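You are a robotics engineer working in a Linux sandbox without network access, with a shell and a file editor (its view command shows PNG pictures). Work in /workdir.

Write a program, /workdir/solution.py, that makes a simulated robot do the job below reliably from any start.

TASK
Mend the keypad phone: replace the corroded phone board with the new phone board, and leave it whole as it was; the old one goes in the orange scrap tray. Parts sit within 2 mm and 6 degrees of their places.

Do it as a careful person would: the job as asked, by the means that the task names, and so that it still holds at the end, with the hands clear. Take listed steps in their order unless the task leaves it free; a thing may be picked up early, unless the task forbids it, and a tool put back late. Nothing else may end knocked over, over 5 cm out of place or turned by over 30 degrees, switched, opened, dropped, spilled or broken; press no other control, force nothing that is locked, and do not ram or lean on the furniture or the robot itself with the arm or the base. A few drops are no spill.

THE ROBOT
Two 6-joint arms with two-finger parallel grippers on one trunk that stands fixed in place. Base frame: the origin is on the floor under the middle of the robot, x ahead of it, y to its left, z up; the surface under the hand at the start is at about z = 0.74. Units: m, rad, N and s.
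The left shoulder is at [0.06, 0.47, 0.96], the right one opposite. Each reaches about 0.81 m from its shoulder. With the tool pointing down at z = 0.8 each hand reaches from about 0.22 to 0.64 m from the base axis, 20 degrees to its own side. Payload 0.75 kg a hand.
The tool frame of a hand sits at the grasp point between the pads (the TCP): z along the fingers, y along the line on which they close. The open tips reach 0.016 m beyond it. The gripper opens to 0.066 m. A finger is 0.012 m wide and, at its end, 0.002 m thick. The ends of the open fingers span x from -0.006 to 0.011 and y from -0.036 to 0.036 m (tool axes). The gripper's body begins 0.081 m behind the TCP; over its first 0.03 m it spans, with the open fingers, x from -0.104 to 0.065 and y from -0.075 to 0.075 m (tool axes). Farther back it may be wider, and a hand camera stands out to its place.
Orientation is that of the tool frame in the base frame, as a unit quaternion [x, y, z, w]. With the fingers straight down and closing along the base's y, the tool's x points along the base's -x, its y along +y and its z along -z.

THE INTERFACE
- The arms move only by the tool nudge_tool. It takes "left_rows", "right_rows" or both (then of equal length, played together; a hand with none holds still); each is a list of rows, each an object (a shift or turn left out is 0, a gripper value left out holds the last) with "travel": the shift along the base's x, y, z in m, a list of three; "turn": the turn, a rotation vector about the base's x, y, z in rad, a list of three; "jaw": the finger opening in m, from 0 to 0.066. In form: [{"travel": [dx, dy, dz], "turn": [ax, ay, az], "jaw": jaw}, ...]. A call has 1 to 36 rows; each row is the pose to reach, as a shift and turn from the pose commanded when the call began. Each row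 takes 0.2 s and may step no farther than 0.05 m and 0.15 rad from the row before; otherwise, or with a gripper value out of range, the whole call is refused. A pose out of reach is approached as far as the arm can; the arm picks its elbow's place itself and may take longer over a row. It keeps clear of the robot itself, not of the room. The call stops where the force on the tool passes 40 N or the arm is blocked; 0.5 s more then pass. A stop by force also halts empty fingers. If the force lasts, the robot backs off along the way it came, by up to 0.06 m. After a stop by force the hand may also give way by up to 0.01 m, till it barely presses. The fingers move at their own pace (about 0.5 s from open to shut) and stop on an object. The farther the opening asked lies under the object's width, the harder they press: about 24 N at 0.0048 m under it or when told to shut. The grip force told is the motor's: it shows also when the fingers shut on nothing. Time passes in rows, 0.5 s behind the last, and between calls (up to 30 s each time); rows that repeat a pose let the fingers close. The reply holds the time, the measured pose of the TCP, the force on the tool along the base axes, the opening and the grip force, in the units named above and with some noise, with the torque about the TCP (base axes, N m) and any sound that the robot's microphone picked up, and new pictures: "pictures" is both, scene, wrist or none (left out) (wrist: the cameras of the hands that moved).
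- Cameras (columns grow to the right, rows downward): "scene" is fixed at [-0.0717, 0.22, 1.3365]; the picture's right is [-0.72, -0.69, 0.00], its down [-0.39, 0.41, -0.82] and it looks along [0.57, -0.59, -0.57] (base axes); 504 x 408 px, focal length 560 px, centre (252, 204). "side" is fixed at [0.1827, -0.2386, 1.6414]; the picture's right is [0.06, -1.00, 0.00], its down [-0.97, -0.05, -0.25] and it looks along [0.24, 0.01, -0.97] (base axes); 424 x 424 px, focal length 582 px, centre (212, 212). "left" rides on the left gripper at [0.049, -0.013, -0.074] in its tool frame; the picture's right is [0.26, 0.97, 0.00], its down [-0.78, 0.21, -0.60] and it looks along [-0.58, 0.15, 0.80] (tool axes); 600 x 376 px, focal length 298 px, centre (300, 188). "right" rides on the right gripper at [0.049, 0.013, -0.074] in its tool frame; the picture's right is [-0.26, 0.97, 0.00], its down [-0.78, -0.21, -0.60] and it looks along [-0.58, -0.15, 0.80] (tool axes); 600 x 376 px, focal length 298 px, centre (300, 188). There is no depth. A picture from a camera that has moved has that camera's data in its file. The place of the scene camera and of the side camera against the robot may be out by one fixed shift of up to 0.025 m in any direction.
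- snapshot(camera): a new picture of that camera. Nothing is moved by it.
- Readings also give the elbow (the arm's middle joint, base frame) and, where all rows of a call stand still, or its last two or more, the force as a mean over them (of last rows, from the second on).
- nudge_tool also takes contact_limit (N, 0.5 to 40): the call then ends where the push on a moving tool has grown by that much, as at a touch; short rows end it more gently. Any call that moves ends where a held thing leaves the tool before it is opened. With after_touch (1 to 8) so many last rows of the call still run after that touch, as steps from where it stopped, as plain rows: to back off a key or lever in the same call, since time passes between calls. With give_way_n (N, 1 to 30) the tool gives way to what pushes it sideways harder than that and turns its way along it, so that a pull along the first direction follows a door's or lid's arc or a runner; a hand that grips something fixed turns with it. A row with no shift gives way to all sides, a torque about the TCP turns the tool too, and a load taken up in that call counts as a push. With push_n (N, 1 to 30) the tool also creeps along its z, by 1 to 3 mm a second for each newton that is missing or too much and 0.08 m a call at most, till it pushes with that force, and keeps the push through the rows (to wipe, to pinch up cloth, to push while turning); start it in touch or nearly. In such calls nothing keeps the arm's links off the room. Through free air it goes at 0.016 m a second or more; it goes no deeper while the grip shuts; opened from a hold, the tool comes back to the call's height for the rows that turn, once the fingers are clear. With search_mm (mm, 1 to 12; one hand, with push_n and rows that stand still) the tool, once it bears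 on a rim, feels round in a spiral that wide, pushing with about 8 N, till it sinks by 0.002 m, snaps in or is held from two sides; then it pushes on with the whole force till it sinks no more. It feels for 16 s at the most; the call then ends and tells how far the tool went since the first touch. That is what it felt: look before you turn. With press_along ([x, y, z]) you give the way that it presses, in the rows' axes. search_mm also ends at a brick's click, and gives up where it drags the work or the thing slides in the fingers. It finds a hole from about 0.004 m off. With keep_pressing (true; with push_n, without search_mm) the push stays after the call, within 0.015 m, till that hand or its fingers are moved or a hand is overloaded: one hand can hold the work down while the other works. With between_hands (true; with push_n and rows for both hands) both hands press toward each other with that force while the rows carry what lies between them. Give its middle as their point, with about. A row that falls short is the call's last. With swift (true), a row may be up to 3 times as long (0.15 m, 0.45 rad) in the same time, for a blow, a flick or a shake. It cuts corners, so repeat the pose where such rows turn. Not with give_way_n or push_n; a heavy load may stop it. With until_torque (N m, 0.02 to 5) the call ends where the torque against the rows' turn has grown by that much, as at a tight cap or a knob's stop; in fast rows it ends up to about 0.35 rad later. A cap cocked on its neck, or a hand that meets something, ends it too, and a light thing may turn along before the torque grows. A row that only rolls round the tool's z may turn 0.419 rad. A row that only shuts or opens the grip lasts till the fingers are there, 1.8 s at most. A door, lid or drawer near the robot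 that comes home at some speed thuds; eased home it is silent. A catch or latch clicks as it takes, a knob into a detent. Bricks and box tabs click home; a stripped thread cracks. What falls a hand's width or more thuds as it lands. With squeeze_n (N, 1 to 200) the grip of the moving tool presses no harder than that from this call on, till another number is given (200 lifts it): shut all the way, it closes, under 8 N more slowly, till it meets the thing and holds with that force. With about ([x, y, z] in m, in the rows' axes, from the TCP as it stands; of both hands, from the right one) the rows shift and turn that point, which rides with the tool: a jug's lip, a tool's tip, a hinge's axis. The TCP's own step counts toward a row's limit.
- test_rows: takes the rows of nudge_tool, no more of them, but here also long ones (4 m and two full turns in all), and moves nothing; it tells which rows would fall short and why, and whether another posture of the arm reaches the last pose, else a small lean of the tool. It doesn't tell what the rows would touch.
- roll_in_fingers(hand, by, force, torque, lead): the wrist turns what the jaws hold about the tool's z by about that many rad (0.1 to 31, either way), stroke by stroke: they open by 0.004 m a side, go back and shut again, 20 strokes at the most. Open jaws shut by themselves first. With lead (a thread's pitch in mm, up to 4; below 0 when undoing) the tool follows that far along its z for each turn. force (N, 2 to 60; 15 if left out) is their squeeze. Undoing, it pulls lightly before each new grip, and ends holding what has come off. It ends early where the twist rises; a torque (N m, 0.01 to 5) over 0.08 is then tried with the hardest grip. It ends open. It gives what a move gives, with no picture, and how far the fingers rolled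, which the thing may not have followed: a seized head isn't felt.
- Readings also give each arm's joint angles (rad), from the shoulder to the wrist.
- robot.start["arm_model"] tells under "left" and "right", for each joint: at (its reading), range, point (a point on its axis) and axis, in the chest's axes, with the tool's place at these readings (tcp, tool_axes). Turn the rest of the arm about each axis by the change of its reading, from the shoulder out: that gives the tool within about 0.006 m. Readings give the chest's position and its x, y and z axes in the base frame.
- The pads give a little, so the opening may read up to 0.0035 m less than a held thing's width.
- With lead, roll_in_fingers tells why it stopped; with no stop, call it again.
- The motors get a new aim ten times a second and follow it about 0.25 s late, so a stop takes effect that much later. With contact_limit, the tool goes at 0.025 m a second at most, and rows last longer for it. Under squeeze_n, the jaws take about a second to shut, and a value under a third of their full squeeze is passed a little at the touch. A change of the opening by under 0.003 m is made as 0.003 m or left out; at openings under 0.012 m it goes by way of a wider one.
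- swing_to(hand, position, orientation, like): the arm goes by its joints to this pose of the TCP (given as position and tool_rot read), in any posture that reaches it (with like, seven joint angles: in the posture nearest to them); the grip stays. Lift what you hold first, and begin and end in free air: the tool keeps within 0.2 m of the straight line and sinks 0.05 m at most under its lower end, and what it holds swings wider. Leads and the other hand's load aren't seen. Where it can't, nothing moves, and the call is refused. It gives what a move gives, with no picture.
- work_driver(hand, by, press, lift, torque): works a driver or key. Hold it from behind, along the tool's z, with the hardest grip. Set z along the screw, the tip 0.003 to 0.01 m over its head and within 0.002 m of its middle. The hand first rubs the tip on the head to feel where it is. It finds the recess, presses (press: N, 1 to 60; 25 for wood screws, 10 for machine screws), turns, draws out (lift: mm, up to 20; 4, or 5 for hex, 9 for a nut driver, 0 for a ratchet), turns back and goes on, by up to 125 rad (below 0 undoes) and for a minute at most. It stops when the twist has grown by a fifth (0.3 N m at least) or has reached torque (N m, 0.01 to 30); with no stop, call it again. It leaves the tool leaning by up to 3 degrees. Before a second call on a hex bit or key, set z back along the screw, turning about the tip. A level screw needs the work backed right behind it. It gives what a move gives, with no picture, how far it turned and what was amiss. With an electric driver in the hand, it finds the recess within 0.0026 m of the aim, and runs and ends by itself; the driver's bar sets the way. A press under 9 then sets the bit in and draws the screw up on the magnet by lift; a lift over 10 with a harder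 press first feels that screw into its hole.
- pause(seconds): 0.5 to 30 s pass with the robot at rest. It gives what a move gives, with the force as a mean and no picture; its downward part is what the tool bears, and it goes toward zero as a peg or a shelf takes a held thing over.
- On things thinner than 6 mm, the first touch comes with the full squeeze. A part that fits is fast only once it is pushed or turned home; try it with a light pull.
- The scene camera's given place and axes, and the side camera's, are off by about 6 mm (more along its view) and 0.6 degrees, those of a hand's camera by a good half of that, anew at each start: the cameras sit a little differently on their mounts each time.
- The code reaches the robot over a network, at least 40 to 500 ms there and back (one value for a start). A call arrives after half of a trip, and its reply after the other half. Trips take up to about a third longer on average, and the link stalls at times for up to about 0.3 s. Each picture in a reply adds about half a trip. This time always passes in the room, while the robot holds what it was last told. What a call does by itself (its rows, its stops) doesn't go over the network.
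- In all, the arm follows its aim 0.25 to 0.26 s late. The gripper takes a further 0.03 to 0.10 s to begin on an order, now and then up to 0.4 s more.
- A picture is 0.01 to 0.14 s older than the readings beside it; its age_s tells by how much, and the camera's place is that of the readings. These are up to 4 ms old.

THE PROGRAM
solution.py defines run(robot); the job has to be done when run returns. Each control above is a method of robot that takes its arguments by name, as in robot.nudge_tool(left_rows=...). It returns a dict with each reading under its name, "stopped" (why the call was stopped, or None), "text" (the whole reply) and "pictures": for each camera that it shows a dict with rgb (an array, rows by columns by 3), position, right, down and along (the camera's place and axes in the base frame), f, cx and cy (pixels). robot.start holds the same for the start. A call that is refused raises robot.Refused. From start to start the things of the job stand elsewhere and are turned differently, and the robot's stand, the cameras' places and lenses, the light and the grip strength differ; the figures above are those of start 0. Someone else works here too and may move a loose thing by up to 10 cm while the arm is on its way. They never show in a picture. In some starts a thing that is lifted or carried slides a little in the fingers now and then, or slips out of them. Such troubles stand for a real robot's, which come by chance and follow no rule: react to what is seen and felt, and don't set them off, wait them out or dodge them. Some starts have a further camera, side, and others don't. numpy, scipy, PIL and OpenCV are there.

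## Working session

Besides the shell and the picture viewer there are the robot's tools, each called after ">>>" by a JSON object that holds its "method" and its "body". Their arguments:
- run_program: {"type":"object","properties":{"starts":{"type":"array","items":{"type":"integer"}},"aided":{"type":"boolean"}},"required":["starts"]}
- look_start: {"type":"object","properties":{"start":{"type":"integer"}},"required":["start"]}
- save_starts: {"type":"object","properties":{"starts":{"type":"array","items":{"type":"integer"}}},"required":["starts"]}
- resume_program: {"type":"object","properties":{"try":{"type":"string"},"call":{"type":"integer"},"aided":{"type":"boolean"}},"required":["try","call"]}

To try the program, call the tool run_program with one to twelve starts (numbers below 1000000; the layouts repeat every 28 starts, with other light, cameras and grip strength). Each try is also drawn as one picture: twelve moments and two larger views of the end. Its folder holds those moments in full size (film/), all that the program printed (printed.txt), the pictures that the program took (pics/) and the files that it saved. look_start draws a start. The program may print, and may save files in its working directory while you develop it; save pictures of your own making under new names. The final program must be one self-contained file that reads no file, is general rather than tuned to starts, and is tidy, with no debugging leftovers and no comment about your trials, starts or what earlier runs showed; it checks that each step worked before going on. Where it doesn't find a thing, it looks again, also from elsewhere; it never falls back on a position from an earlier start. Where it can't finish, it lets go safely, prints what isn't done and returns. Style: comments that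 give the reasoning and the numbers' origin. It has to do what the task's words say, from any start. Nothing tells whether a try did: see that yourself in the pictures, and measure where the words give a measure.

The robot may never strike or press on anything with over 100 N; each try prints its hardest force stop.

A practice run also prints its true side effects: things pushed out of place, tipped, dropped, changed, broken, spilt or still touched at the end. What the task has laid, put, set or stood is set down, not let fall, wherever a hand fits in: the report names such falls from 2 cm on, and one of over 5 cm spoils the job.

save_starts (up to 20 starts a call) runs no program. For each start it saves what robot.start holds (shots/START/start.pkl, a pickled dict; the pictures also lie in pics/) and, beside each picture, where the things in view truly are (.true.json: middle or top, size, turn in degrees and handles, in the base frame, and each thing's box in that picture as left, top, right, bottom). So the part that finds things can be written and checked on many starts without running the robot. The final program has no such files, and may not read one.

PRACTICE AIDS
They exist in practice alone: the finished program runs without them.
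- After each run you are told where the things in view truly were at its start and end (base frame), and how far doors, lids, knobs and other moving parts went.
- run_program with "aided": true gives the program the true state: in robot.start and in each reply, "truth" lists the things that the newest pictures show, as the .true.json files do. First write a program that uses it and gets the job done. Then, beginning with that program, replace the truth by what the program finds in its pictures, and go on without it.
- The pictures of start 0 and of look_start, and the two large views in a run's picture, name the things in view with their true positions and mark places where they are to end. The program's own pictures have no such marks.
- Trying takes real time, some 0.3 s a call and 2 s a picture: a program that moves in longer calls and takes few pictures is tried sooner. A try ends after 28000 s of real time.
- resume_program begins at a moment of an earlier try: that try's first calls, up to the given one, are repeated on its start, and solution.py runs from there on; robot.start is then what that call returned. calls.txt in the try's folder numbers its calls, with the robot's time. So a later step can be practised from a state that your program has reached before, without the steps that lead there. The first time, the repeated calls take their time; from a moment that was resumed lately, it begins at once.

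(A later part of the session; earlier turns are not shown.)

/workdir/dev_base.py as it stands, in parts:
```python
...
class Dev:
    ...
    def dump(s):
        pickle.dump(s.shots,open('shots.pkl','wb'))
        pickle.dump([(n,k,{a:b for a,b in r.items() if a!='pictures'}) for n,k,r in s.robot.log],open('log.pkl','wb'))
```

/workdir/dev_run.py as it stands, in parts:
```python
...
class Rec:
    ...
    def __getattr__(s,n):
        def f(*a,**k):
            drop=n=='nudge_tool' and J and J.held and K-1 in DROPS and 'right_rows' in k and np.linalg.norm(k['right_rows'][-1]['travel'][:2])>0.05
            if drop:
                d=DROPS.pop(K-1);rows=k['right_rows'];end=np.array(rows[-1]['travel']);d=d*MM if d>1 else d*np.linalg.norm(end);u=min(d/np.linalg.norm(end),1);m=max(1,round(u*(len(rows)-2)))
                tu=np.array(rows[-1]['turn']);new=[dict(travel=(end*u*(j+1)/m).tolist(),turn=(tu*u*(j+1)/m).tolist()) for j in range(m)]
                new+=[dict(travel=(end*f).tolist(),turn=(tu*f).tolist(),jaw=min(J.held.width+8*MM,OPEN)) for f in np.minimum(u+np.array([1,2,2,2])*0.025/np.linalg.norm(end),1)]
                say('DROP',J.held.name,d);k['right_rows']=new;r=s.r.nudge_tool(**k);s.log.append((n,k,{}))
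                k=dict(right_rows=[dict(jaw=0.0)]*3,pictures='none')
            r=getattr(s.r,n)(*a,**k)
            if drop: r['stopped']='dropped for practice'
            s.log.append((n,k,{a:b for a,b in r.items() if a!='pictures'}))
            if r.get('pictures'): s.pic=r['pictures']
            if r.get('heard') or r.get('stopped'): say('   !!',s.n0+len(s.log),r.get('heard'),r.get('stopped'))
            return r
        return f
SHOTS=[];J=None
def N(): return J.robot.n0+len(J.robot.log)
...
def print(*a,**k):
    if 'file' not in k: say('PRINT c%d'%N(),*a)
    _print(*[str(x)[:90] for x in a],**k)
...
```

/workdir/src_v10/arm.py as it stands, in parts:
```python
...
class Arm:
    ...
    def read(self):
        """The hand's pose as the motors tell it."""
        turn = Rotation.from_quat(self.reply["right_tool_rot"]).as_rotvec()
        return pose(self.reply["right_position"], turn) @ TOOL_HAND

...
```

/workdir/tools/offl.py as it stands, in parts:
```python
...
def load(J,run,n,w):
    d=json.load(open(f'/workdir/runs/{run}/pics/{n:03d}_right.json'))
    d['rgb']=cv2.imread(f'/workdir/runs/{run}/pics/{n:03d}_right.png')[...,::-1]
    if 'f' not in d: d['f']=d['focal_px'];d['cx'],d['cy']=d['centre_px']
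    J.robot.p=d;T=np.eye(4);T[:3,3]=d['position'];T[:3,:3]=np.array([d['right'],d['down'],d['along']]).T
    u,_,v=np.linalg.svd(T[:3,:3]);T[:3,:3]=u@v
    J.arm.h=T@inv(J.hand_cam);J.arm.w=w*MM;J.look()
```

```bash
cd /workdir; cat build.sh; grep "CHECKPOINT\|STEP" runs/073_start226/out.txt | tr '\n' ';'; echo; for d in runs/07[123]*; do echo "$(basename $d) $(grep 'SEATED.*free.*earpiece' $d/out.txt | tail -2 | cut -c9- | tr '\n' ' ')"; done; ./build.sh "STOP=0"
```

```text
#!/bin/bash
cd /workdir
cat src/geom.py src/arm.py src/models.py src/bench.py src/job.py dev_run.py > solution.py
[ -n "$1" ] && echo "$1" >> solution.py
python3 -m py_compile solution.py && python3 -m pyflakes solution.py 2>/dev/null | head
CHECKPOINT 0 call 10;STEP 0 front cover;CHECKPOINT 1 call 58;STEP 1 keypad;CHECKPOINT 2 call 93;STEP 2 earpiece;CHECKPOINT 3 call 129;STEP 3 screen;CHECKPOINT 4 call 163;STEP 4 old board;CHECKPOINT 5 call 195;STEP 5 new board;CHECKPOINT 6 call 259;STEP 6 screen;CHECKPOINT 7 call 304;STEP 7 earpiece;CHECKPOINT 8 call 386;STEP 8 keypad;CHECKPOINT 9 call 505;STEP 9 front cover;CHECKPOINT 10 call 548;STEP 10 front cover;
071_start184  True free -0.00 earpiece [-0.5 -0.4 -0.0|0.0 -0.0 -0.2]  True free -0.00 earpiece [-1.0 -0.3 -0.0|-0.0 -0.0 0.2] 
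071_start193  True free -0.00 earpiece [-1.1 -0.2 -0.0|-0.0 -0.0 0.4]  True free -0.00 earpiece [-0.7 -0.4 -0.0|0.0 -0.0 0.3] 
071_start194  True free -0.00 earpiece [-0.3 -0.3 -0.0|-0.0 -0.0 0.4]  True free -0.00 earpiece [-0.0 -0.4 -0.0|-0.0 -0.0 0.9] 
071_start195  True free -0.00 earpiece [-0.1 0.3 -0.0|0.0 -0.0 -0.4]  True free 0.00 earpiece [0.1 0.2 -0.0|0.0 -0.0 -0.7] 
071_start196  True free -0.00 earpiece [-1.1 0.4 -0.0|-0.0 -0.0 0.2]  True free -0.00 earpiece [-1.1 0.3 -0.0|-0.0 -0.0 0.1] 
071_start197  True free -0.00 earpiece [-1.0 0.2 -0.0|-0.0 -0.0 0.2]  True free -0.00 earpiece [-0.7 0.0 -0.0|0.0 -0.0 -0.1] 
071_start198  True free -0.00 earpiece [-0.2 0.3 -0.0|0.0 -0.0 -0.1]  True free -0.00 earpiece [-0.1 0.3 -0.0|0.0 -0.0 -0.1] 
071_start199  True free -0.00 earpiece [-1.0 0.0 -0.0|0.0 0.0 -0.0]  True free -0.00 earpiece [-0.8 0.1 -0.0|-0.0 0.0 0.1] 
071_start200  True free -0.00 earpiece [-0.3 0.1 -0.0|-0.0 -0.0 0.6]  True free 0.00 earpiece [0.1 0.1 -0.0|0.0 -0.0 -0.5] 
071_start212  True free -0.00 earpiece [-0.8 0.1 -0.0|0.0 -0.0 -0.2]  True free -0.00 earpiece [-0.7 0.1 -0.0|0.0 -0.0 -0.3] 
071_start218  True free -0.00 earpiece [-0.6 0.2 -0.0|0.0 -0.0 -0.3]  True free -0.00 earpiece [-0.2 -0.3 -0.0|0.0 -0.0 -0.1] 
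071_start223  True free -0.00 earpiece [-1.0 0.3 -0.0|0.0 -0.0 0.1]  True free -0.00 earpiece [-1.2 0.3 -0.0|-0.0 -0.0 0.2] 
072_start201  True free -0.00 earpiece [-1.0 0.0 -0.0|0.0 -0.0 0.0]  True free -0.00 earpiece [-0.8 0.0 -0.0|0.0 -0.0 0.1] 
072_start202  True free -0.00 earpiece [-0.4 0.4 -0.0|0.0 -0.0 0.0]  True free -0.00 earpiece [-0.2 0.4 -0.0|0.0 -0.0 -0.1] 
072_start203  True free -0.00 earpiece [-0.6 0.0 -0.0|0.0 -0.0 -0.1]  True free -0.00 earpiece [-0.5 -0.1 -0.0|0.0 -0.0 -0.3] 
072_start204  True free -0.00 earpiece [-0.9 0.2 -0.0|0.0 -0.0 -0.3]  True free -0.00 earpiece [-0.5 0.1 -0.0|-0.0 0.0 0.1] 
072_start205  True free -0.00 earpiece [-1.1 -0.0 -0.0|0.0 -0.0 -0.0]  True free -0.00 earpiece [-1.0 0.1 -0.0|0.0 -0.0 -0.1] 
072_start206  True free -0.00 earpiece [-1.1 0.3 -0.0|0.0 0.0 -0.2]  True free -0.00 earpiece [-0.9 0.3 -0.0|0.0 -0.0 -0.2] 
072_start207  True free 0.00 earpiece [0.2 -0.4 0.0|0.0 -0.0 0.2]  True free -0.00 earpiece [-0.7 0.4 -0.0|0.0 -0.0 0.0] 
072_start208  True free -0.00 earpiece [-1.1 0.0 -0.0|-0.0 -0.0 0.3]  True free -0.00 earpiece [-1.0 0.0 -0.0|0.0 -0.0 -0.2] 
072_start209  True free -0.00 earpiece [-1.3 0.1 -0.0|-0.0 -0.0 0.1]  True free -0.00 earpiece [-1.1 0.0 -0.0|0.0 -0.0 -0.1] 
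072_start210  True free -0.00 earpiece [-0.4 0.3 -0.0|-0.0 -0.0 0.2]  True free -0.00 earpiece [-0.3 0.3 -0.0|-0.0 -0.0 0.2] 
072_start211  True free -0.00 earpiece [-1.0 -0.4 -0.0|0.0 -0.0 -0.1]  True free -0.00 earpiece [-0.7 -0.4 -0.0|0.0 -0.0 -0.1] 
072_start213  True free -0.00 earpiece [-1.2 0.3 -0.0|-0.0 -0.0 0.2]  True free -0.00 earpiece [-1.1 0.4 -0.0|0.0 -0.0 -0.0] 
073_start214  True free -0.00 earpiece [-1.4 -0.4 -0.0|0.0 0.0 -0.1]  True free -0.00 earpiece [-1.1 -0.6 -0.0|0.0 0.0 -0.2] 
073_start215  True free -0.00 earpiece [-0.9 0.4 -0.0|0.0 -0.0 -0.0]  True free -0.00 earpiece [-0.6 0.3 -0.0|-0.0 -0.0 0.1] 
073_start216  True free -0.00 earpiece [-1.0 -0.4 -0.0|0.0 -0.0 -0.0]  True free -0.00 earpiece [-0.9 -0.4 -0.0|0.0 -0.0 0.0] 
073_start217  True free -0.00 earpiece [-0.7 0.1 -0.0|0.0 -0.0 -0.4]  True free -0.00 earpiece [-0.3 -0.1 -0.0|0.0 0.0 -0.0] 
073_start219  True free -0.00 earpiece [-1.1 0.3 -0.0|0.0 0.0 -0.1]  True free -0.00 earpiece [-0.6 0.1 -0.0|0.0 -0.0 -0.4] 
073_start220  True free -0.00 earpiece [-1.0 -0.2 -0.0|0.0 -0.0 -0.1]  True free -0.00 earpiece [-1.2 -0.2 -0.0|0.0 -0.0 -0.0] 
073_start221  True free -0.00 earpiece [-1.1 -0.2 -0.0|0.0 -0.0 -0.5]  True free -0.00 earpiece [-1.2 -0.2 -0.0|-0.0 -0.0 0.0] 
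073_start222  True free -0.00 earpiece [-0.6 0.3 -0.0|0.0 -0.0 -0.1]  True free -0.00 earpiece [-0.6 0.3 -0.0|0.0 -0.0 0.1] 
073_start224  True free -0.00 earpiece [-0.9 -0.2 -0.0|-0.0 -0.0 0.1]  True free -0.00 earpiece [-1.3 -0.1 -0.0|0.0 -0.0 -0.0] 
073_start225  True free -0.00 earpiece [-1.2 0.2 -0.0|0.0 -0.0 -0.1]  True free -0.00 earpiece [-1.0 0.2 -0.0|0.0 -0.0 -0.2] 
073_start226  True free -0.00 earpiece [-1.2 0.1 -0.0|0.0 -0.0 -0.0]  True free -0.00 earpiece [-0.9 0.0 -0.0|0.0 -0.0 -0.4] 
073_start227  True free -0.00 earpiece [-1.0 -0.4 -0.0|0.0 -0.0 -0.0]  True free -0.00 earpiece [-1.1 -0.4 -0.0|0.0 -0.0 -0.0] 
```

>>> {"method": "resume_program", "body": {"try": "073_start226", "call": 93}}

```text
start 226: the program ran to its end; ended at 127 s after 4 calls; force stops 0; side effects: none; picture: runs/074_start226/film.png
truly, at the start (base frame, m): new phone board middle [0.442, -0.144, 0.755], turned -87.0 degrees; small phone screen middle [0.467, -0.245, 0.782], turned -90.0 degrees; black keypad middle [0.418, -0.245, 0.783], turned -90.0 degrees; red front cover middle [0.445, -0.245, 0.78], turned -90.0 degrees; scrap top [0.457, -0.056, 0.744], turned -81.0 degrees; woofer middle [0.315, 0.105, 0.756], turned -90.0 degrees; woofer middle [0.405, 0.105, 0.756], turned -90.0 degrees; orange scrap tray middle [0.457, -0.056, 0.751], turned -81.0 degrees; blue board rest middle [0.441, -0.144, 0.746], turned -87.0 degrees; green parts rest middle [0.43, -0.425, 0.746], turned -90.0 degrees; grey parts rest middle [0.43, -0.35, 0.746], turned -90.0 degrees; tweeter middle [0.49, 0.105, 0.752], turned -90.0 degrees; grey front panel middle [0.405, 0.197, 0.748], turned -90.0 degrees; phone leaflet middle [0.619, -0.243, 0.887], turned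 -89.0 degrees; phone holder middle [0.445, -0.245, 0.762], turned -90.0 degrees; brown speaker cabinet middle [0.405, 0.3, 0.771], turned -90.0 degrees
truly, at the end (base frame, m): new phone board middle [0.442, -0.144, 0.755], turned -87.0 degrees; small phone screen middle [0.467, -0.245, 0.782], turned -90.0 degrees; black keypad middle [0.384, -0.349, 0.756], turned -90.0 degrees; red front cover middle [0.413, -0.424, 0.758], turned -90.0 degrees; corroded phone board middle [0.446, -0.245, 0.779], turned -90.0 degrees; scrap top [0.457, -0.056, 0.744], turned -81.0 degrees; grey parts rest middle [0.43, -0.35, 0.746], turned -90.0 degrees; green parts rest middle [0.43, -0.425, 0.746], turned -90.0 degrees; phone holder middle [0.445, -0.245, 0.762], turned -90.0 degrees; phone leaflet middle [0.619, -0.243, 0.887], turned -89.0 degrees; blue board rest middle [0.441, -0.144, 0.746], turned -87.0 degrees; woofer middle [0.315, 0.105, 0.756], turned -90.0 degrees; brown speaker cabinet middle [0.405, 0.3, 0.771], turned -90.0 degrees; grey front panel middle [0.405, 0.197, 0.748], turned -90.0 degrees; woofer middle [0.405, 0.105, 0.756], turned -90.0 degrees; orange scrap tray middle [0.457, -0.056, 0.751], turned -81.0 degrees
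calls 97 pics 0 3s
```

>>> {"method": "resume_program", "body": {"try": "073_start226", "call": 505}}

```text
start 226: the program ran to its end; ended at 614 s after 4 calls; force stops 0; side effects: none; picture: runs/075_start226/film.png
truly, at the start (base frame, m): new phone board middle [0.442, -0.144, 0.755], turned -87.0 degrees; small phone screen middle [0.467, -0.245, 0.782], turned -90.0 degrees; black keypad middle [0.418, -0.245, 0.783], turned -90.0 degrees; red front cover middle [0.445, -0.245, 0.78], turned -90.0 degrees; scrap top [0.457, -0.056, 0.744], turned -81.0 degrees; woofer middle [0.315, 0.105, 0.756], turned -90.0 degrees; woofer middle [0.405, 0.105, 0.756], turned -90.0 degrees; orange scrap tray middle [0.457, -0.056, 0.751], turned -81.0 degrees; blue board rest middle [0.441, -0.144, 0.746], turned -87.0 degrees; green parts rest middle [0.43, -0.425, 0.746], turned -90.0 degrees; grey parts rest middle [0.43, -0.35, 0.746], turned -90.0 degrees; tweeter middle [0.49, 0.105, 0.752], turned -90.0 degrees; grey front panel middle [0.405, 0.197, 0.748], turned -90.0 degrees; phone leaflet middle [0.619, -0.243, 0.887], turned -89.0 degrees; phone holder middle [0.445, -0.245, 0.762], turned -90.0 degrees; brown speaker cabinet middle [0.405, 0.3, 0.771], turned -90.0 degrees
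truly, at the end (base frame, m): new phone board middle [0.446, -0.245, 0.779], turned -89.0 degrees; small phone screen middle [0.467, -0.244, 0.782], turned -89.0 degrees; earpiece middle [0.495, -0.245, 0.783], turned -90.0 degrees; black keypad middle [0.418, -0.245, 0.784], turned -90.0 degrees; red front cover middle [0.413, -0.424, 0.758], turned -90.0 degrees; corroded phone board middle [0.458, -0.057, 0.747], turned -80.0 degrees; scrap top [0.457, -0.057, 0.744], turned -80.0 degrees; phone holder middle [0.445, -0.245, 0.762], turned -90.0 degrees; blue board rest middle [0.441, -0.144, 0.746], turned -87.0 degrees; grey parts rest middle [0.43, -0.35, 0.746], turned -90.0 degrees; phone leaflet middle [0.619, -0.243, 0.887], turned -89.0 degrees; green parts rest middle [0.43, -0.425, 0.746], turned -90.0 degrees; orange scrap tray middle [0.457, -0.057, 0.751], turned -80.0 degrees; woofer middle [0.315, 0.105, 0.756], turned -90.0 degrees; brown speaker cabinet middle [0.405, 0.3, 0.771], turned -90.0 degrees; grey front panel middle [0.405, 0.197, 0.748], turned -90.0 degrees
calls 509 pics 0 3s
```

```bash
cd /workdir; sed -n '/STEP 2 earpiece/,/STEP 3/p' runs/073_start226/out.txt | head -14 | cut -c1-120; printf 'def run(robot):\n    robot.snapshot(camera="right")\n' > solution.py
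```

```text
STEP 2 earpiece
    move c94 travel<overlook<locate [0.0 0.0 163.6|0.0 0.0 0.0] err [0.8 -0.6 0.8|0.0 -0.1 0.4] b -1.3 w 44.2
    move c95 travel<overlook<locate [0.0 0.0 10.0|0.0 0.0 0.0] err [1.3 0.8 0.6|0.0 0.0 0.0] b -1.5 w 44.2
    move c98 travel<overlook<locate [95.5 83.1 -13.8|0.7 -0.4 7.3] err [0.5 1.3 -2.4|0.2 0.0 0.1] b -0.5 w 66.0
    move c100 travel<visit<locate [10.5 18.5 -97.6|-0.2 -0.0 -0.1] err [-1.6 -3.3 -2.1|-0.3 0.5 0.2] b 0.8 w 66.0
    move c101 travel<visit<locate [1.6 3.3 -17.9|0.3 -0.5 -0.2] err [-0.8 -1.2 -1.1|0.1 0.1 0.2] b 1.0 w 66.0
  #18 c102 measure<spot<follow phone 608 0.90  d [2.0 0.9 -0.3|0.3 -0.2 0.2] hand [48.2 -2.4 68.9|0.2 0.4 0.0] sd [ 0.8s
  #18 c102 measure<locate<remove earpiece 48 1.00  d [0.1 -0.1 -0.0|0.0 -0.0 -0.0] hand [-2.5 -2.3 27.1|0.2 0.4 0.0] sd 
    move c103 grip<pick<remove [2.6 2.3 -18.3|-0.2 -0.4 -0.0] err [0.4 0.4 -0.5|-0.1 0.1 0.2] b -0.1 w 26.1
  #19 c104 measure<sight<grip phone 318 0.82  d [-0.1 0.0 -0.2|-0.1 0.1 0.1] hand [51.2 0.2 50.4|-0.0 -0.1 0.1] sd [ 0.0
  #19 c104 measure<spot<follow earpiece 48 1.00  d [-0.1 -0.1 -0.0|0.0 -0.0 0.0] hand [0.5 0.4 8.6|-0.0 -0.1 0.1] sd [ 0
    settle 1 calls [0.5 0.3 1.8|-0.0 -0.1 0.1] -> [-0.0 0.1 0.6|-0.2 0.0 -0.0] b 0.0
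    move c106 grip<pick<remove [0.0 -0.1 -5.9|0.2 -0.0 0.0] err [0.0 0.8 0.3|-0.1 0.2 -0.0] b 1.1 w 26.1
    settle 3 calls [0.0 0.8 1.8|-0.1 0.2 -0.0] -> [0.5 0.4 0.3|-0.0 -0.2 0.1] b 0.1
```

>>> {"method": "resume_program", "body": {"try": "073_start226", "call": 103}}

```text
start 226: the program ran to its end; ended at 140 s after 1 calls; force stops 0; side effects: none; picture: runs/076_start226/film.png
truly, at the start (base frame, m): new phone board middle [0.442, -0.144, 0.755], turned -87.0 degrees; small phone screen middle [0.467, -0.245, 0.782], turned -90.0 degrees; black keypad middle [0.418, -0.245, 0.783], turned -90.0 degrees; red front cover middle [0.445, -0.245, 0.78], turned -90.0 degrees; scrap top [0.457, -0.056, 0.744], turned -81.0 degrees; woofer middle [0.315, 0.105, 0.756], turned -90.0 degrees; woofer middle [0.405, 0.105, 0.756], turned -90.0 degrees; orange scrap tray middle [0.457, -0.056, 0.751], turned -81.0 degrees; blue board rest middle [0.441, -0.144, 0.746], turned -87.0 degrees; green parts rest middle [0.43, -0.425, 0.746], turned -90.0 degrees; grey parts rest middle [0.43, -0.35, 0.746], turned -90.0 degrees; tweeter middle [0.49, 0.105, 0.752], turned -90.0 degrees; grey front panel middle [0.405, 0.197, 0.748], turned -90.0 degrees; phone leaflet middle [0.619, -0.243, 0.887], turned -89.0 degrees; phone holder middle [0.445, -0.245, 0.762], turned -90.0 degrees; brown speaker cabinet middle [0.405, 0.3, 0.771], turned -90.0 degrees
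truly, at the end (base frame, m): new phone board middle [0.442, -0.144, 0.755], turned -87.0 degrees; small phone screen middle [0.467, -0.245, 0.782], turned -90.0 degrees; earpiece middle [0.495, -0.245, 0.782], turned -90.0 degrees; black keypad middle [0.384, -0.349, 0.756], turned -90.0 degrees; red front cover middle [0.413, -0.424, 0.758], turned -90.0 degrees; corroded phone board middle [0.446, -0.245, 0.779], turned -90.0 degrees; scrap top [0.457, -0.056, 0.744], turned -81.0 degrees; phone holder middle [0.445, -0.245, 0.762], turned -90.0 degrees; phone leaflet middle [0.619, -0.243, 0.887], turned -89.0 degrees; blue board rest middle [0.441, -0.144, 0.746], turned -87.0 degrees; grey parts rest middle [0.43, -0.35, 0.746], turned -90.0 degrees; green parts rest middle [0.43, -0.425, 0.746], turned -90.0 degrees; orange scrap tray middle [0.457, -0.056, 0.751], turned -81.0 degrees; woofer middle [0.315, 0.105, 0.756], turned -90.0 degrees; brown speaker cabinet middle [0.405, 0.3, 0.771], turned -90.0 degrees; grey front panel middle [0.405, 0.197, 0.748], turned -90.0 degrees
```

```bash
cd /workdir; for s in 225 224 222 221; do grep "CHECKPOINT [89]" runs/073_start$s/out.txt | tr '\n' ';'; echo; done;  sed -n '/STEP 8 keypad/,/STEP 9/p' runs/073_start226/out.txt | grep "SEATED\|OFF\|inspect<\|slide" | cut -c1-150
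```

```text
CHECKPOINT 8 call 472;CHECKPOINT 9 call 537;
CHECKPOINT 8 call 528;CHECKPOINT 9 call 597;
CHECKPOINT 8 call 456;CHECKPOINT 9 call 526;
CHECKPOINT 8 call 406;CHECKPOINT 9 call 483;
  #72 c391 measure<inspect<fit phone 128 0.83  d [0.0 0.0 0.6|-0.2 -0.3 0.1] hand [-38.1 -0.2 69.1|0.5 -1.1 0.2] sd [ 0.0s
  #72 c391 inspect<fit new board 176 0.91  d [-0.3 -0.8 -0.1|0.1 -0.1 -0.2] hand [-33.2 0.4 32.8|0.4 -1.0 0.4] sd [ 0.1s
  #72 c391 inspect<fit screen 149 1.00  d [-0.5 -0.3 -0.3|0.7 -0.1 0.0] hand [-58.9 1.1 29.1|-0.3 -0.9 0.4] sd [ 0.1s
  SEATED True free -0.01 screen [-0.5 -0.3 -0.3|0.7 -0.1 0.0]
  #72 c391 inspect<fit earpiece 48 1.00  d [-1.1 0.3 -0.0|0.0 0.0 -0.1] hand [-87.3 -0.1 27.5|0.4 -1.0 0.5] sd [ 0.0s
  SEATED True free -0.00 earpiece [-1.1 0.3 -0.0|0.0 0.0 -0.1]
    slide c398 [ 2.5  -0.04] [0.3 0.2 0.1|-0.2 0.3 0.1] b 5.1
    slide c399 [ 2.5  -0.04] [0.7 0.2 -0.1|0.0 -0.1 0.0] b 5.8
  #74 c404 measure<inspect<push_board phone 209 0.89  d [0.0 0.0 -0.0|0.6 -0.0 -0.1] hand [-40.2 1.5 68.9|-0.1 0.8 0.1] sd [ 0.0s
  #74 c404 inspect<push_board<fit new board 243 0.92  d [0.7 -0.2 -0.0|0.1 -0.1 0.0] hand [-36.3 1.8 32.5|-0.2 0.9 0.1] sd [ 0.1s
  #74 c404 inspect<push_board<fit screen 189 0.99  d [-0.7 -0.4 -0.1|0.5 0.1 -0.1] hand [-62.0 2.3 28.4|-0.7 0.8 0.2] sd [ 0.1s
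  SEATED True free 0.06 screen [-0.7 -0.4 -0.1|0.5 0.1 -0.1]
  #74 c404 inspect<push_board<fit earpiece 48 1.00  d [-1.2 0.1 -0.0|0.0 -0.0 -0.0] hand [-90.3 1.7 27.2|-0.2 0.9 0.1] sd [ 0.0s
  SEATED True free -0.00 earpiece [-1.2 0.1 -0.0|0.0 -0.0 -0.0]
  OFF c484 keypad [1.7 0.3 9.0|0.2 -0.2 -0.0] b 0.6
  OFF c493 keypad [0.8 0.4 5.3|0.1 0.3 -0.0] b 0.4
  OFF c498 keypad [-0.5 -0.4 -0.2|-0.0 0.0 -0.0] b 3.8
  SEATED True held -0.19 keypad [-0.5 -0.4 -0.2|-0.0 0.0 -0.0]
  #92 c504 measure<inspect<fit phone 165 0.87  d [-0.0 0.1 0.4|0.4 0.0 0.2] hand [-42.4 -0.2 69.8|-0.1 0.1 0.1] sd [ 0.0s
  #92 c504 inspect<fit new board 43 0.88  d [-0.2 0.0 0.1|0.0 -0.1 -0.1] hand [-37.6 -0.3 33.4|-0.1 0.2 0.2] sd [ 0.1s
  #92 c504 inspect<fit screen 191 1.00  d [-0.5 -0.5 -0.1|0.7 -0.1 0.1] hand [-63.4 0.7 29.5|-0.8 0.4 0.1] sd [ 0.1s
  SEATED True free 0.19 screen [-0.5 -0.5 -0.1|0.7 -0.1 0.1]
  #92 c504 inspect<fit earpiece 48 1.00  d [-0.9 0.0 -0.0|0.0 -0.0 -0.4] hand [-91.9 -0.9 28.1|-0.1 0.2 0.6] sd [ 0.0s
  SEATED True free -0.00 earpiece [-0.9 0.0 -0.0|0.0 -0.0 -0.4]
  #92 c504 inspect<fit keypad 283 0.96  d [0.2 0.1 -0.2|0.8 0.1 0.1] hand [-12.7 0.1 27.1|-0.9 0.1 -0.0] sd [ 0.1s
  SEATED True free 0.12 keypad [0.2 0.1 -0.2|0.8 0.1 0.1]
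```

```bash
cd /workdir; python3 - <<'EOF'
s=open('dev_run.py').read()
if 'TRUTH' not in s:
    s=s.replace("            if r.get('pictures'): s.pic=r['pictures']\n","            if r.get('pictures'): s.pic=r['pictures']\n            if r.get('pictures') and r.get('truth'): TRUTH.append((s.n0+len(s.log),K,r['truth']));pickle.dump(TRUTH,open('truth.pkl','wb'))\n")
    s=s.replace("SHOTS=[];J=None","SHOTS=[];J=None;TRUTH=[]")
    open('dev_run.py','w').write(s)
EOF
./build.sh; ls shots | head -3; head -c 700 shots/$(ls shots | head -1)/pics/*right.true.json
```

```text
0
1
10
{"time_s": 0.0, "things": [{"name": "new phone board", "centre": [0.441, -0.15, 0.755], "size": [0.043, 0.11, 0.005], "yaw": -89.0, "tilt": 0, "foot_top_z": [0.752, 0.757], "box": [472, 26, 519, 111]}, {"name": "small phone screen", "centre": [0.467, -0.245, 0.782], "size": [0.038, 0.042, 0.005], "yaw": -90.0, "tilt": 0, "foot_top_z": [0.779, 0.784], "box": [399, 130, 414, 156]}, {"name": "black keypad", "centre": [0.418, -0.245, 0.783], "size": [0.043, 0.052, 0.007], "yaw": -90.0, "tilt": 0, "foot_top_z": [0.779, 0.787], "box": [391, 69, 430, 117]}, {"name": "red front cover", "centre": [0.445, -0.245, 0.78], "size": [0.052, 0.119, 0.012], "yaw": -90.0, "tilt": 0, "foot_top_z": [0.774, 0.78
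```

>>> {"method": "run_program", "body": {"starts": [228,229,230,231], "aided": true}}

```text
start 228: the program ran to its end; ended at 742 s after 515 calls; force stops 0; side effects: none; picture: runs/077_start228/film.png
truly, at the start (base frame, m): new phone board middle [0.418, -0.128, 0.755], turned -92.0 degrees; small phone screen middle [0.467, -0.245, 0.782], turned -90.0 degrees; black keypad middle [0.418, -0.245, 0.783], turned -90.0 degrees; red front cover middle [0.445, -0.245, 0.78], turned -90.0 degrees; scrap top [0.445, -0.05, 0.744], turned -90.0 degrees; orange scrap tray middle [0.445, -0.05, 0.751], turned -90.0 degrees; woofer middle [0.315, 0.105, 0.756], turned -90.0 degrees; woofer middle [0.405, 0.105, 0.756], turned -90.0 degrees; blue board rest middle [0.417, -0.128, 0.746], turned -92.0 degrees; tweeter middle [0.49, 0.105, 0.752], turned -90.0 degrees; green parts rest middle [0.43, -0.425, 0.746], turned -90.0 degrees; grey parts rest middle [0.43, -0.35, 0.746], turned -90.0 degrees; grey front panel middle [0.405, 0.197, 0.748], turned -90.0 degrees; phone holder middle [0.445, -0.245, 0.762], turned -90.0 degrees; phone leaflet middle [0.61, -0.217, 0.887], turned -90.0 degrees; brown speaker cabinet middle [0.405, 0.3, 0.771], turned -90.0 degrees
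truly, at the end (base frame, m): new phone board middle [0.447, -0.245, 0.779], turned -90.0 degrees; small phone screen middle [0.468, -0.245, 0.782], turned -90.0 degrees; black keypad middle [0.418, -0.245, 0.783], turned -90.0 degrees; red front cover middle [0.445, -0.245, 0.78], turned -90.0 degrees; corroded phone board middle [0.445, -0.049, 0.747], turned -89.0 degrees; scrap top [0.445, -0.049, 0.744], turned -90.0 degrees; phone holder middle [0.445, -0.245, 0.762], turned -90.0 degrees; phone leaflet middle [0.61, -0.217, 0.887], turned -90.0 degrees; grey parts rest middle [0.43, -0.35, 0.746], turned -90.0 degrees; blue board rest middle [0.417, -0.128, 0.746], turned -92.0 degrees; green parts rest middle [0.43, -0.425, 0.746], turned -90.0 degrees; orange scrap tray middle [0.445, -0.049, 0.751], turned -90.0 degrees; woofer middle [0.315, 0.105, 0.756], turned -90.0 degrees; brown speaker cabinet middle [0.405, 0.3, 0.771], turned -90.0 degrees; grey front panel middle [0.405, 0.197, 0.748], turned -90.0 degrees; woofer middle [0.405, 0.105, 0.756], turned -90.0 degrees
The phone is mended and the old board is in the tray.
calls 515 pics 96 539s

start 229: the program ran to its end; ended at 628 s after 519 calls; force stops 0; side effects: none; picture: runs/077_start229/film.png
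truly, at the start (base frame, m): new phone board middle [0.414, -0.143, 0.755], turned -90.0 degrees; small phone screen middle [0.467, -0.245, 0.782], turned -90.0 degrees; black keypad middle [0.418, -0.245, 0.783], turned -90.0 degrees; red front cover middle [0.445, -0.245, 0.78], turned -90.0 degrees; scrap top [0.445, -0.05, 0.744], turned -90.0 degrees; woofer middle [0.315, 0.105, 0.756], turned -90.0 degrees; woofer middle [0.405, 0.105, 0.756], turned -90.0 degrees; orange scrap tray middle [0.445, -0.05, 0.751], turned -90.0 degrees; blue board rest middle [0.413, -0.143, 0.746], turned -90.0 degrees; grey parts rest middle [0.43, -0.35, 0.746], turned -90.0 degrees; green parts rest middle [0.43, -0.425, 0.746], turned -90.0 degrees; tweeter middle [0.49, 0.105, 0.752], turned -90.0 degrees; phone holder middle [0.445, -0.245, 0.762], turned -90.0 degrees; grey front panel middle [0.405, 0.197, 0.748], turned -90.0 degrees; phone leaflet middle [0.624, -0.252, 0.887], turned -89.0 degrees; brown speaker cabinet middle [0.405, 0.3, 0.771], turned -90.0 degrees
truly, at the end (base frame, m): new phone board middle [0.447, -0.245, 0.779], turned -90.0 degrees; small phone screen middle [0.468, -0.245, 0.782], turned -90.0 degrees; black keypad middle [0.418, -0.245, 0.783], turned -90.0 degrees; red front cover middle [0.445, -0.245, 0.78], turned -90.0 degrees; corroded phone board middle [0.447, -0.049, 0.747], turned -90.0 degrees; scrap top [0.445, -0.049, 0.744], turned -90.0 degrees; phone holder middle [0.445, -0.245, 0.762], turned -90.0 degrees; phone leaflet middle [0.624, -0.252, 0.887], turned -89.0 degrees; grey parts rest middle [0.43, -0.35, 0.746], turned -90.0 degrees; blue board rest middle [0.413, -0.143, 0.746], turned -90.0 degrees;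 green parts rest middle [0.43, -0.425, 0.746], turned -90.0 degrees; orange scrap tray middle [0.445, -0.049, 0.751], turned -90.0 degrees; woofer middle [0.315, 0.105, 0.756], turned -90.0 degrees; brown speaker cabinet middle [0.405, 0.3, 0.771], turned -90.0 degrees; grey front panel middle [0.405, 0.197, 0.748], turned -90.0 degrees; woofer middle [0.405, 0.105, 0.756], turned -90.0 degrees
The phone is mended and the old board is in the tray.
calls 519 pics 97 477s

start 230: the program ran to its end; ended at 601 s after 497 calls; force stops 0; side effects: none; picture: runs/077_start230/film.png
truly, at the start (base frame, m): new phone board middle [0.435, -0.133, 0.755], turned -94.0 degrees; small phone screen middle [0.467, -0.245, 0.782], turned -90.0 degrees; black keypad middle [0.418, -0.245, 0.783], turned -90.0 degrees; red front cover middle [0.445, -0.245, 0.78], turned -90.0 degrees; scrap top [0.445, -0.05, 0.744], turned -90.0 degrees; woofer middle [0.315, 0.105, 0.756], turned -90.0 degrees; woofer middle [0.405, 0.105, 0.756], turned -90.0 degrees; orange scrap tray middle [0.445, -0.05, 0.751], turned -90.0 degrees; tweeter middle [0.49, 0.105, 0.752], turned -90.0 degrees; blue board rest middle [0.434, -0.133, 0.746], turned -94.0 degrees; grey front panel middle [0.405, 0.197, 0.748], turned -90.0 degrees; phone holder middle [0.445, -0.245, 0.762], turned -90.0 degrees; brown speaker cabinet middle [0.405, 0.3, 0.771], turned -90.0 degrees; grey parts rest middle [0.43, -0.35, 0.746], turned -90.0 degrees; green parts rest middle [0.43, -0.425, 0.746], turned -90.0 degrees; phone leaflet middle [0.624, -0.249, 0.887], turned -87.0 degrees
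truly, at the end (base frame, m): new phone board middle [0.447, -0.244, 0.779], turned -90.0 degrees; small phone screen middle [0.468, -0.244, 0.782], turned -90.0 degrees; black keypad middle [0.419, -0.244, 0.783], turned -90.0 degrees; red front cover middle [0.445, -0.245, 0.78], turned -90.0 degrees; corroded phone board middle [0.444, -0.053, 0.747], turned -90.0 degrees; scrap top [0.444, -0.052, 0.744], turned -90.0 degrees; phone holder middle [0.445, -0.245, 0.762], turned -90.0 degrees; phone leaflet middle [0.624, -0.249, 0.887], turned -87.0 degrees; grey parts rest middle [0.43, -0.35, 0.746], turned -90.0 degrees; blue board rest middle [0.434, -0.133, 0.746], turned -94.0 degrees; green parts rest middle [0.43, -0.425, 0.746], turned -90.0 degrees; orange scrap tray middle [0.444, -0.052, 0.751], turned -90.0 degrees; woofer middle [0.315, 0.105, 0.756], turned -90.0 degrees; brown speaker cabinet middle [0.405, 0.3, 0.771], turned -90.0 degrees; grey front panel middle [0.405, 0.197, 0.748], turned -90.0 degrees; woofer middle [0.405, 0.105, 0.756], turned -90.0 degrees
The phone is mended and the old board is in the tray.
calls 497 pics 97 464s

start 231: the program ran to its end; ended at 619 s after 518 calls; force stops 0; side effects: none; picture: runs/077_start231/film.png
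truly, at the start (base frame, m): new phone board middle [0.473, -0.141, 0.755], turned -100.0 degrees; small phone screen middle [0.467, -0.245, 0.782], turned -90.0 degrees; black keypad middle [0.418, -0.245, 0.783], turned -90.0 degrees; red front cover middle [0.445, -0.245, 0.78], turned -90.0 degrees; scrap top [0.445, -0.05, 0.744], turned -90.0 degrees; woofer middle [0.315, 0.105, 0.756], turned -90.0 degrees; orange scrap tray middle [0.445, -0.05, 0.751], turned -90.0 degrees; woofer middle [0.405, 0.105, 0.756], turned -90.0 degrees; blue board rest middle [0.472, -0.14, 0.746], turned -100.0 degrees; tweeter middle [0.49, 0.105, 0.752], turned -90.0 degrees; phone leaflet middle [0.626, -0.302, 0.887], turned -89.0 degrees; grey front panel middle [0.405, 0.197, 0.748], turned -90.0 degrees; phone holder middle [0.445, -0.245, 0.762], turned -90.0 degrees; green parts rest middle [0.43, -0.425, 0.746], turned -90.0 degrees; grey parts rest middle [0.43, -0.35, 0.746], turned -90.0 degrees; brown speaker cabinet middle [0.405, 0.3, 0.771], turned -90.0 degrees
truly, at the end (base frame, m): new phone board middle [0.447, -0.245, 0.779], turned -90.0 degrees; small phone screen middle [0.468, -0.245, 0.782], turned -89.0 degrees; black keypad middle [0.418, -0.245, 0.783], turned -90.0 degrees; red front cover middle [0.445, -0.245, 0.78], turned -90.0 degrees; corroded phone board middle [0.446, -0.052, 0.747], turned -90.0 degrees; scrap top [0.445, -0.051, 0.744], turned -90.0 degrees; phone holder middle [0.445, -0.245, 0.762], turned -90.0 degrees; grey parts rest middle [0.43, -0.35, 0.746], turned -90.0 degrees; blue board rest middle [0.472, -0.14, 0.746], turned -100.0 degrees; phone leaflet middle [0.626, -0.302, 0.887], turned -89.0 degrees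; green parts rest middle [0.43, -0.425, 0.746], turned -90.0 degrees; orange scrap tray middle [0.445, -0.051, 0.751], turned -90.0 degrees; woofer middle [0.315, 0.105, 0.756], turned -90.0 degrees; brown speaker cabinet middle [0.405, 0.3, 0.771], turned -90.0 degrees; grey front panel middle [0.405, 0.197, 0.748], turned -90.0 degrees; woofer middle [0.405, 0.105, 0.756], turned -90.0 degrees
The phone is mended and the old board is in the tray.
calls 518 pics 96 478s
```

```bash
cd /workdir && ls && wc -l src/*.py && cat final.sh && ls runs | tail -8 && python3 - <<'E'
import pickle,glob
for f in sorted(glob.glob('runs/077_start2*/truth.pkl')):
    T=pickle.load(open(f,'rb'))
    print(f,len(T))
    last=None
    for call,K,tr in T:
        for t in tr or []:
            if 'earpiece' in t.get('name',''):
                last=(call,K,{k:t[k] for k in t if k in('centre','tilt','foot_top_z','turn','middle')})
    print(last)
    first=None
    for call,K,tr in T:
        for t in tr or []:
            if 'earpiece' in t.get('name','') and first is None:
                first=(call,K,{k:t[k] for k in t if k in('centre','tilt','foot_top_z','turn','middle')})
    print(first)
E
```

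```text
__pycache__
build.sh
case.sh
dev_base.py
dev_ctl.py
dev_run.py
dev_w.py
dev_x.py
dev_x1.py
dev_x2.py
dev_x3.py
dev_x4.py
dev_x5.py
dev_x6.py
dev_y.py
dev_z.py
drill.sh
final.sh
pics
plan.sh
runs
shots
solution.py
src
src_v1
src_v10
src_v2
src_v3
src_v4
src_v5
src_v6
src_v7
src_v8
src_v9
start0
tools
view
   288 src/arm.py
   149 src/bench.py
   349 src/geom.py
   885 src/job.py
   282 src/models.py
    56 src/models0.py
  2009 total
#!/bin/bash
cd /workdir; cat src/geom.py src/arm.py src/models.py src/bench.py src/job.py > solution.py; python3 -m py_compile solution.py
073_start227
074_start226
075_start226
076_start226
077_start228
077_start229
077_start230
077_start231
runs/077_start228/truth.pkl 96
(484, 10, {'centre': [0.495, -0.245, 0.782], 'tilt': 0, 'foot_top_z': [0.779, 0.784]})
(23, 1, {'centre': [0.495, -0.245, 0.782], 'tilt': 0, 'foot_top_z': [0.779, 0.784]})
runs/077_start229/truth.pkl 97
(488, 10, {'centre': [0.496, -0.244, 0.782], 'tilt': 0, 'foot_top_z': [0.779, 0.784]})
(34, 1, {'centre': [0.495, -0.245, 0.782], 'tilt': 0, 'foot_top_z': [0.779, 0.784]})
runs/077_start230/truth.pkl 97
(468, 10, {'centre': [0.496, -0.244, 0.782], 'tilt': 0, 'foot_top_z': [0.779, 0.784]})
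(23, 1, {'centre': [0.495, -0.245, 0.782], 'tilt': 0, 'foot_top_z': [0.779, 0.784]})
runs/077_start231/truth.pkl 96
(491, 10, {'centre': [0.496, -0.245, 0.782], 'tilt': 0, 'foot_top_z': [0.779, 0.784]})
(34, 1, {'centre': [0.495, -0.245, 0.782], 'tilt': 0, 'foot_top_z': [0.779, 0.784]})
```

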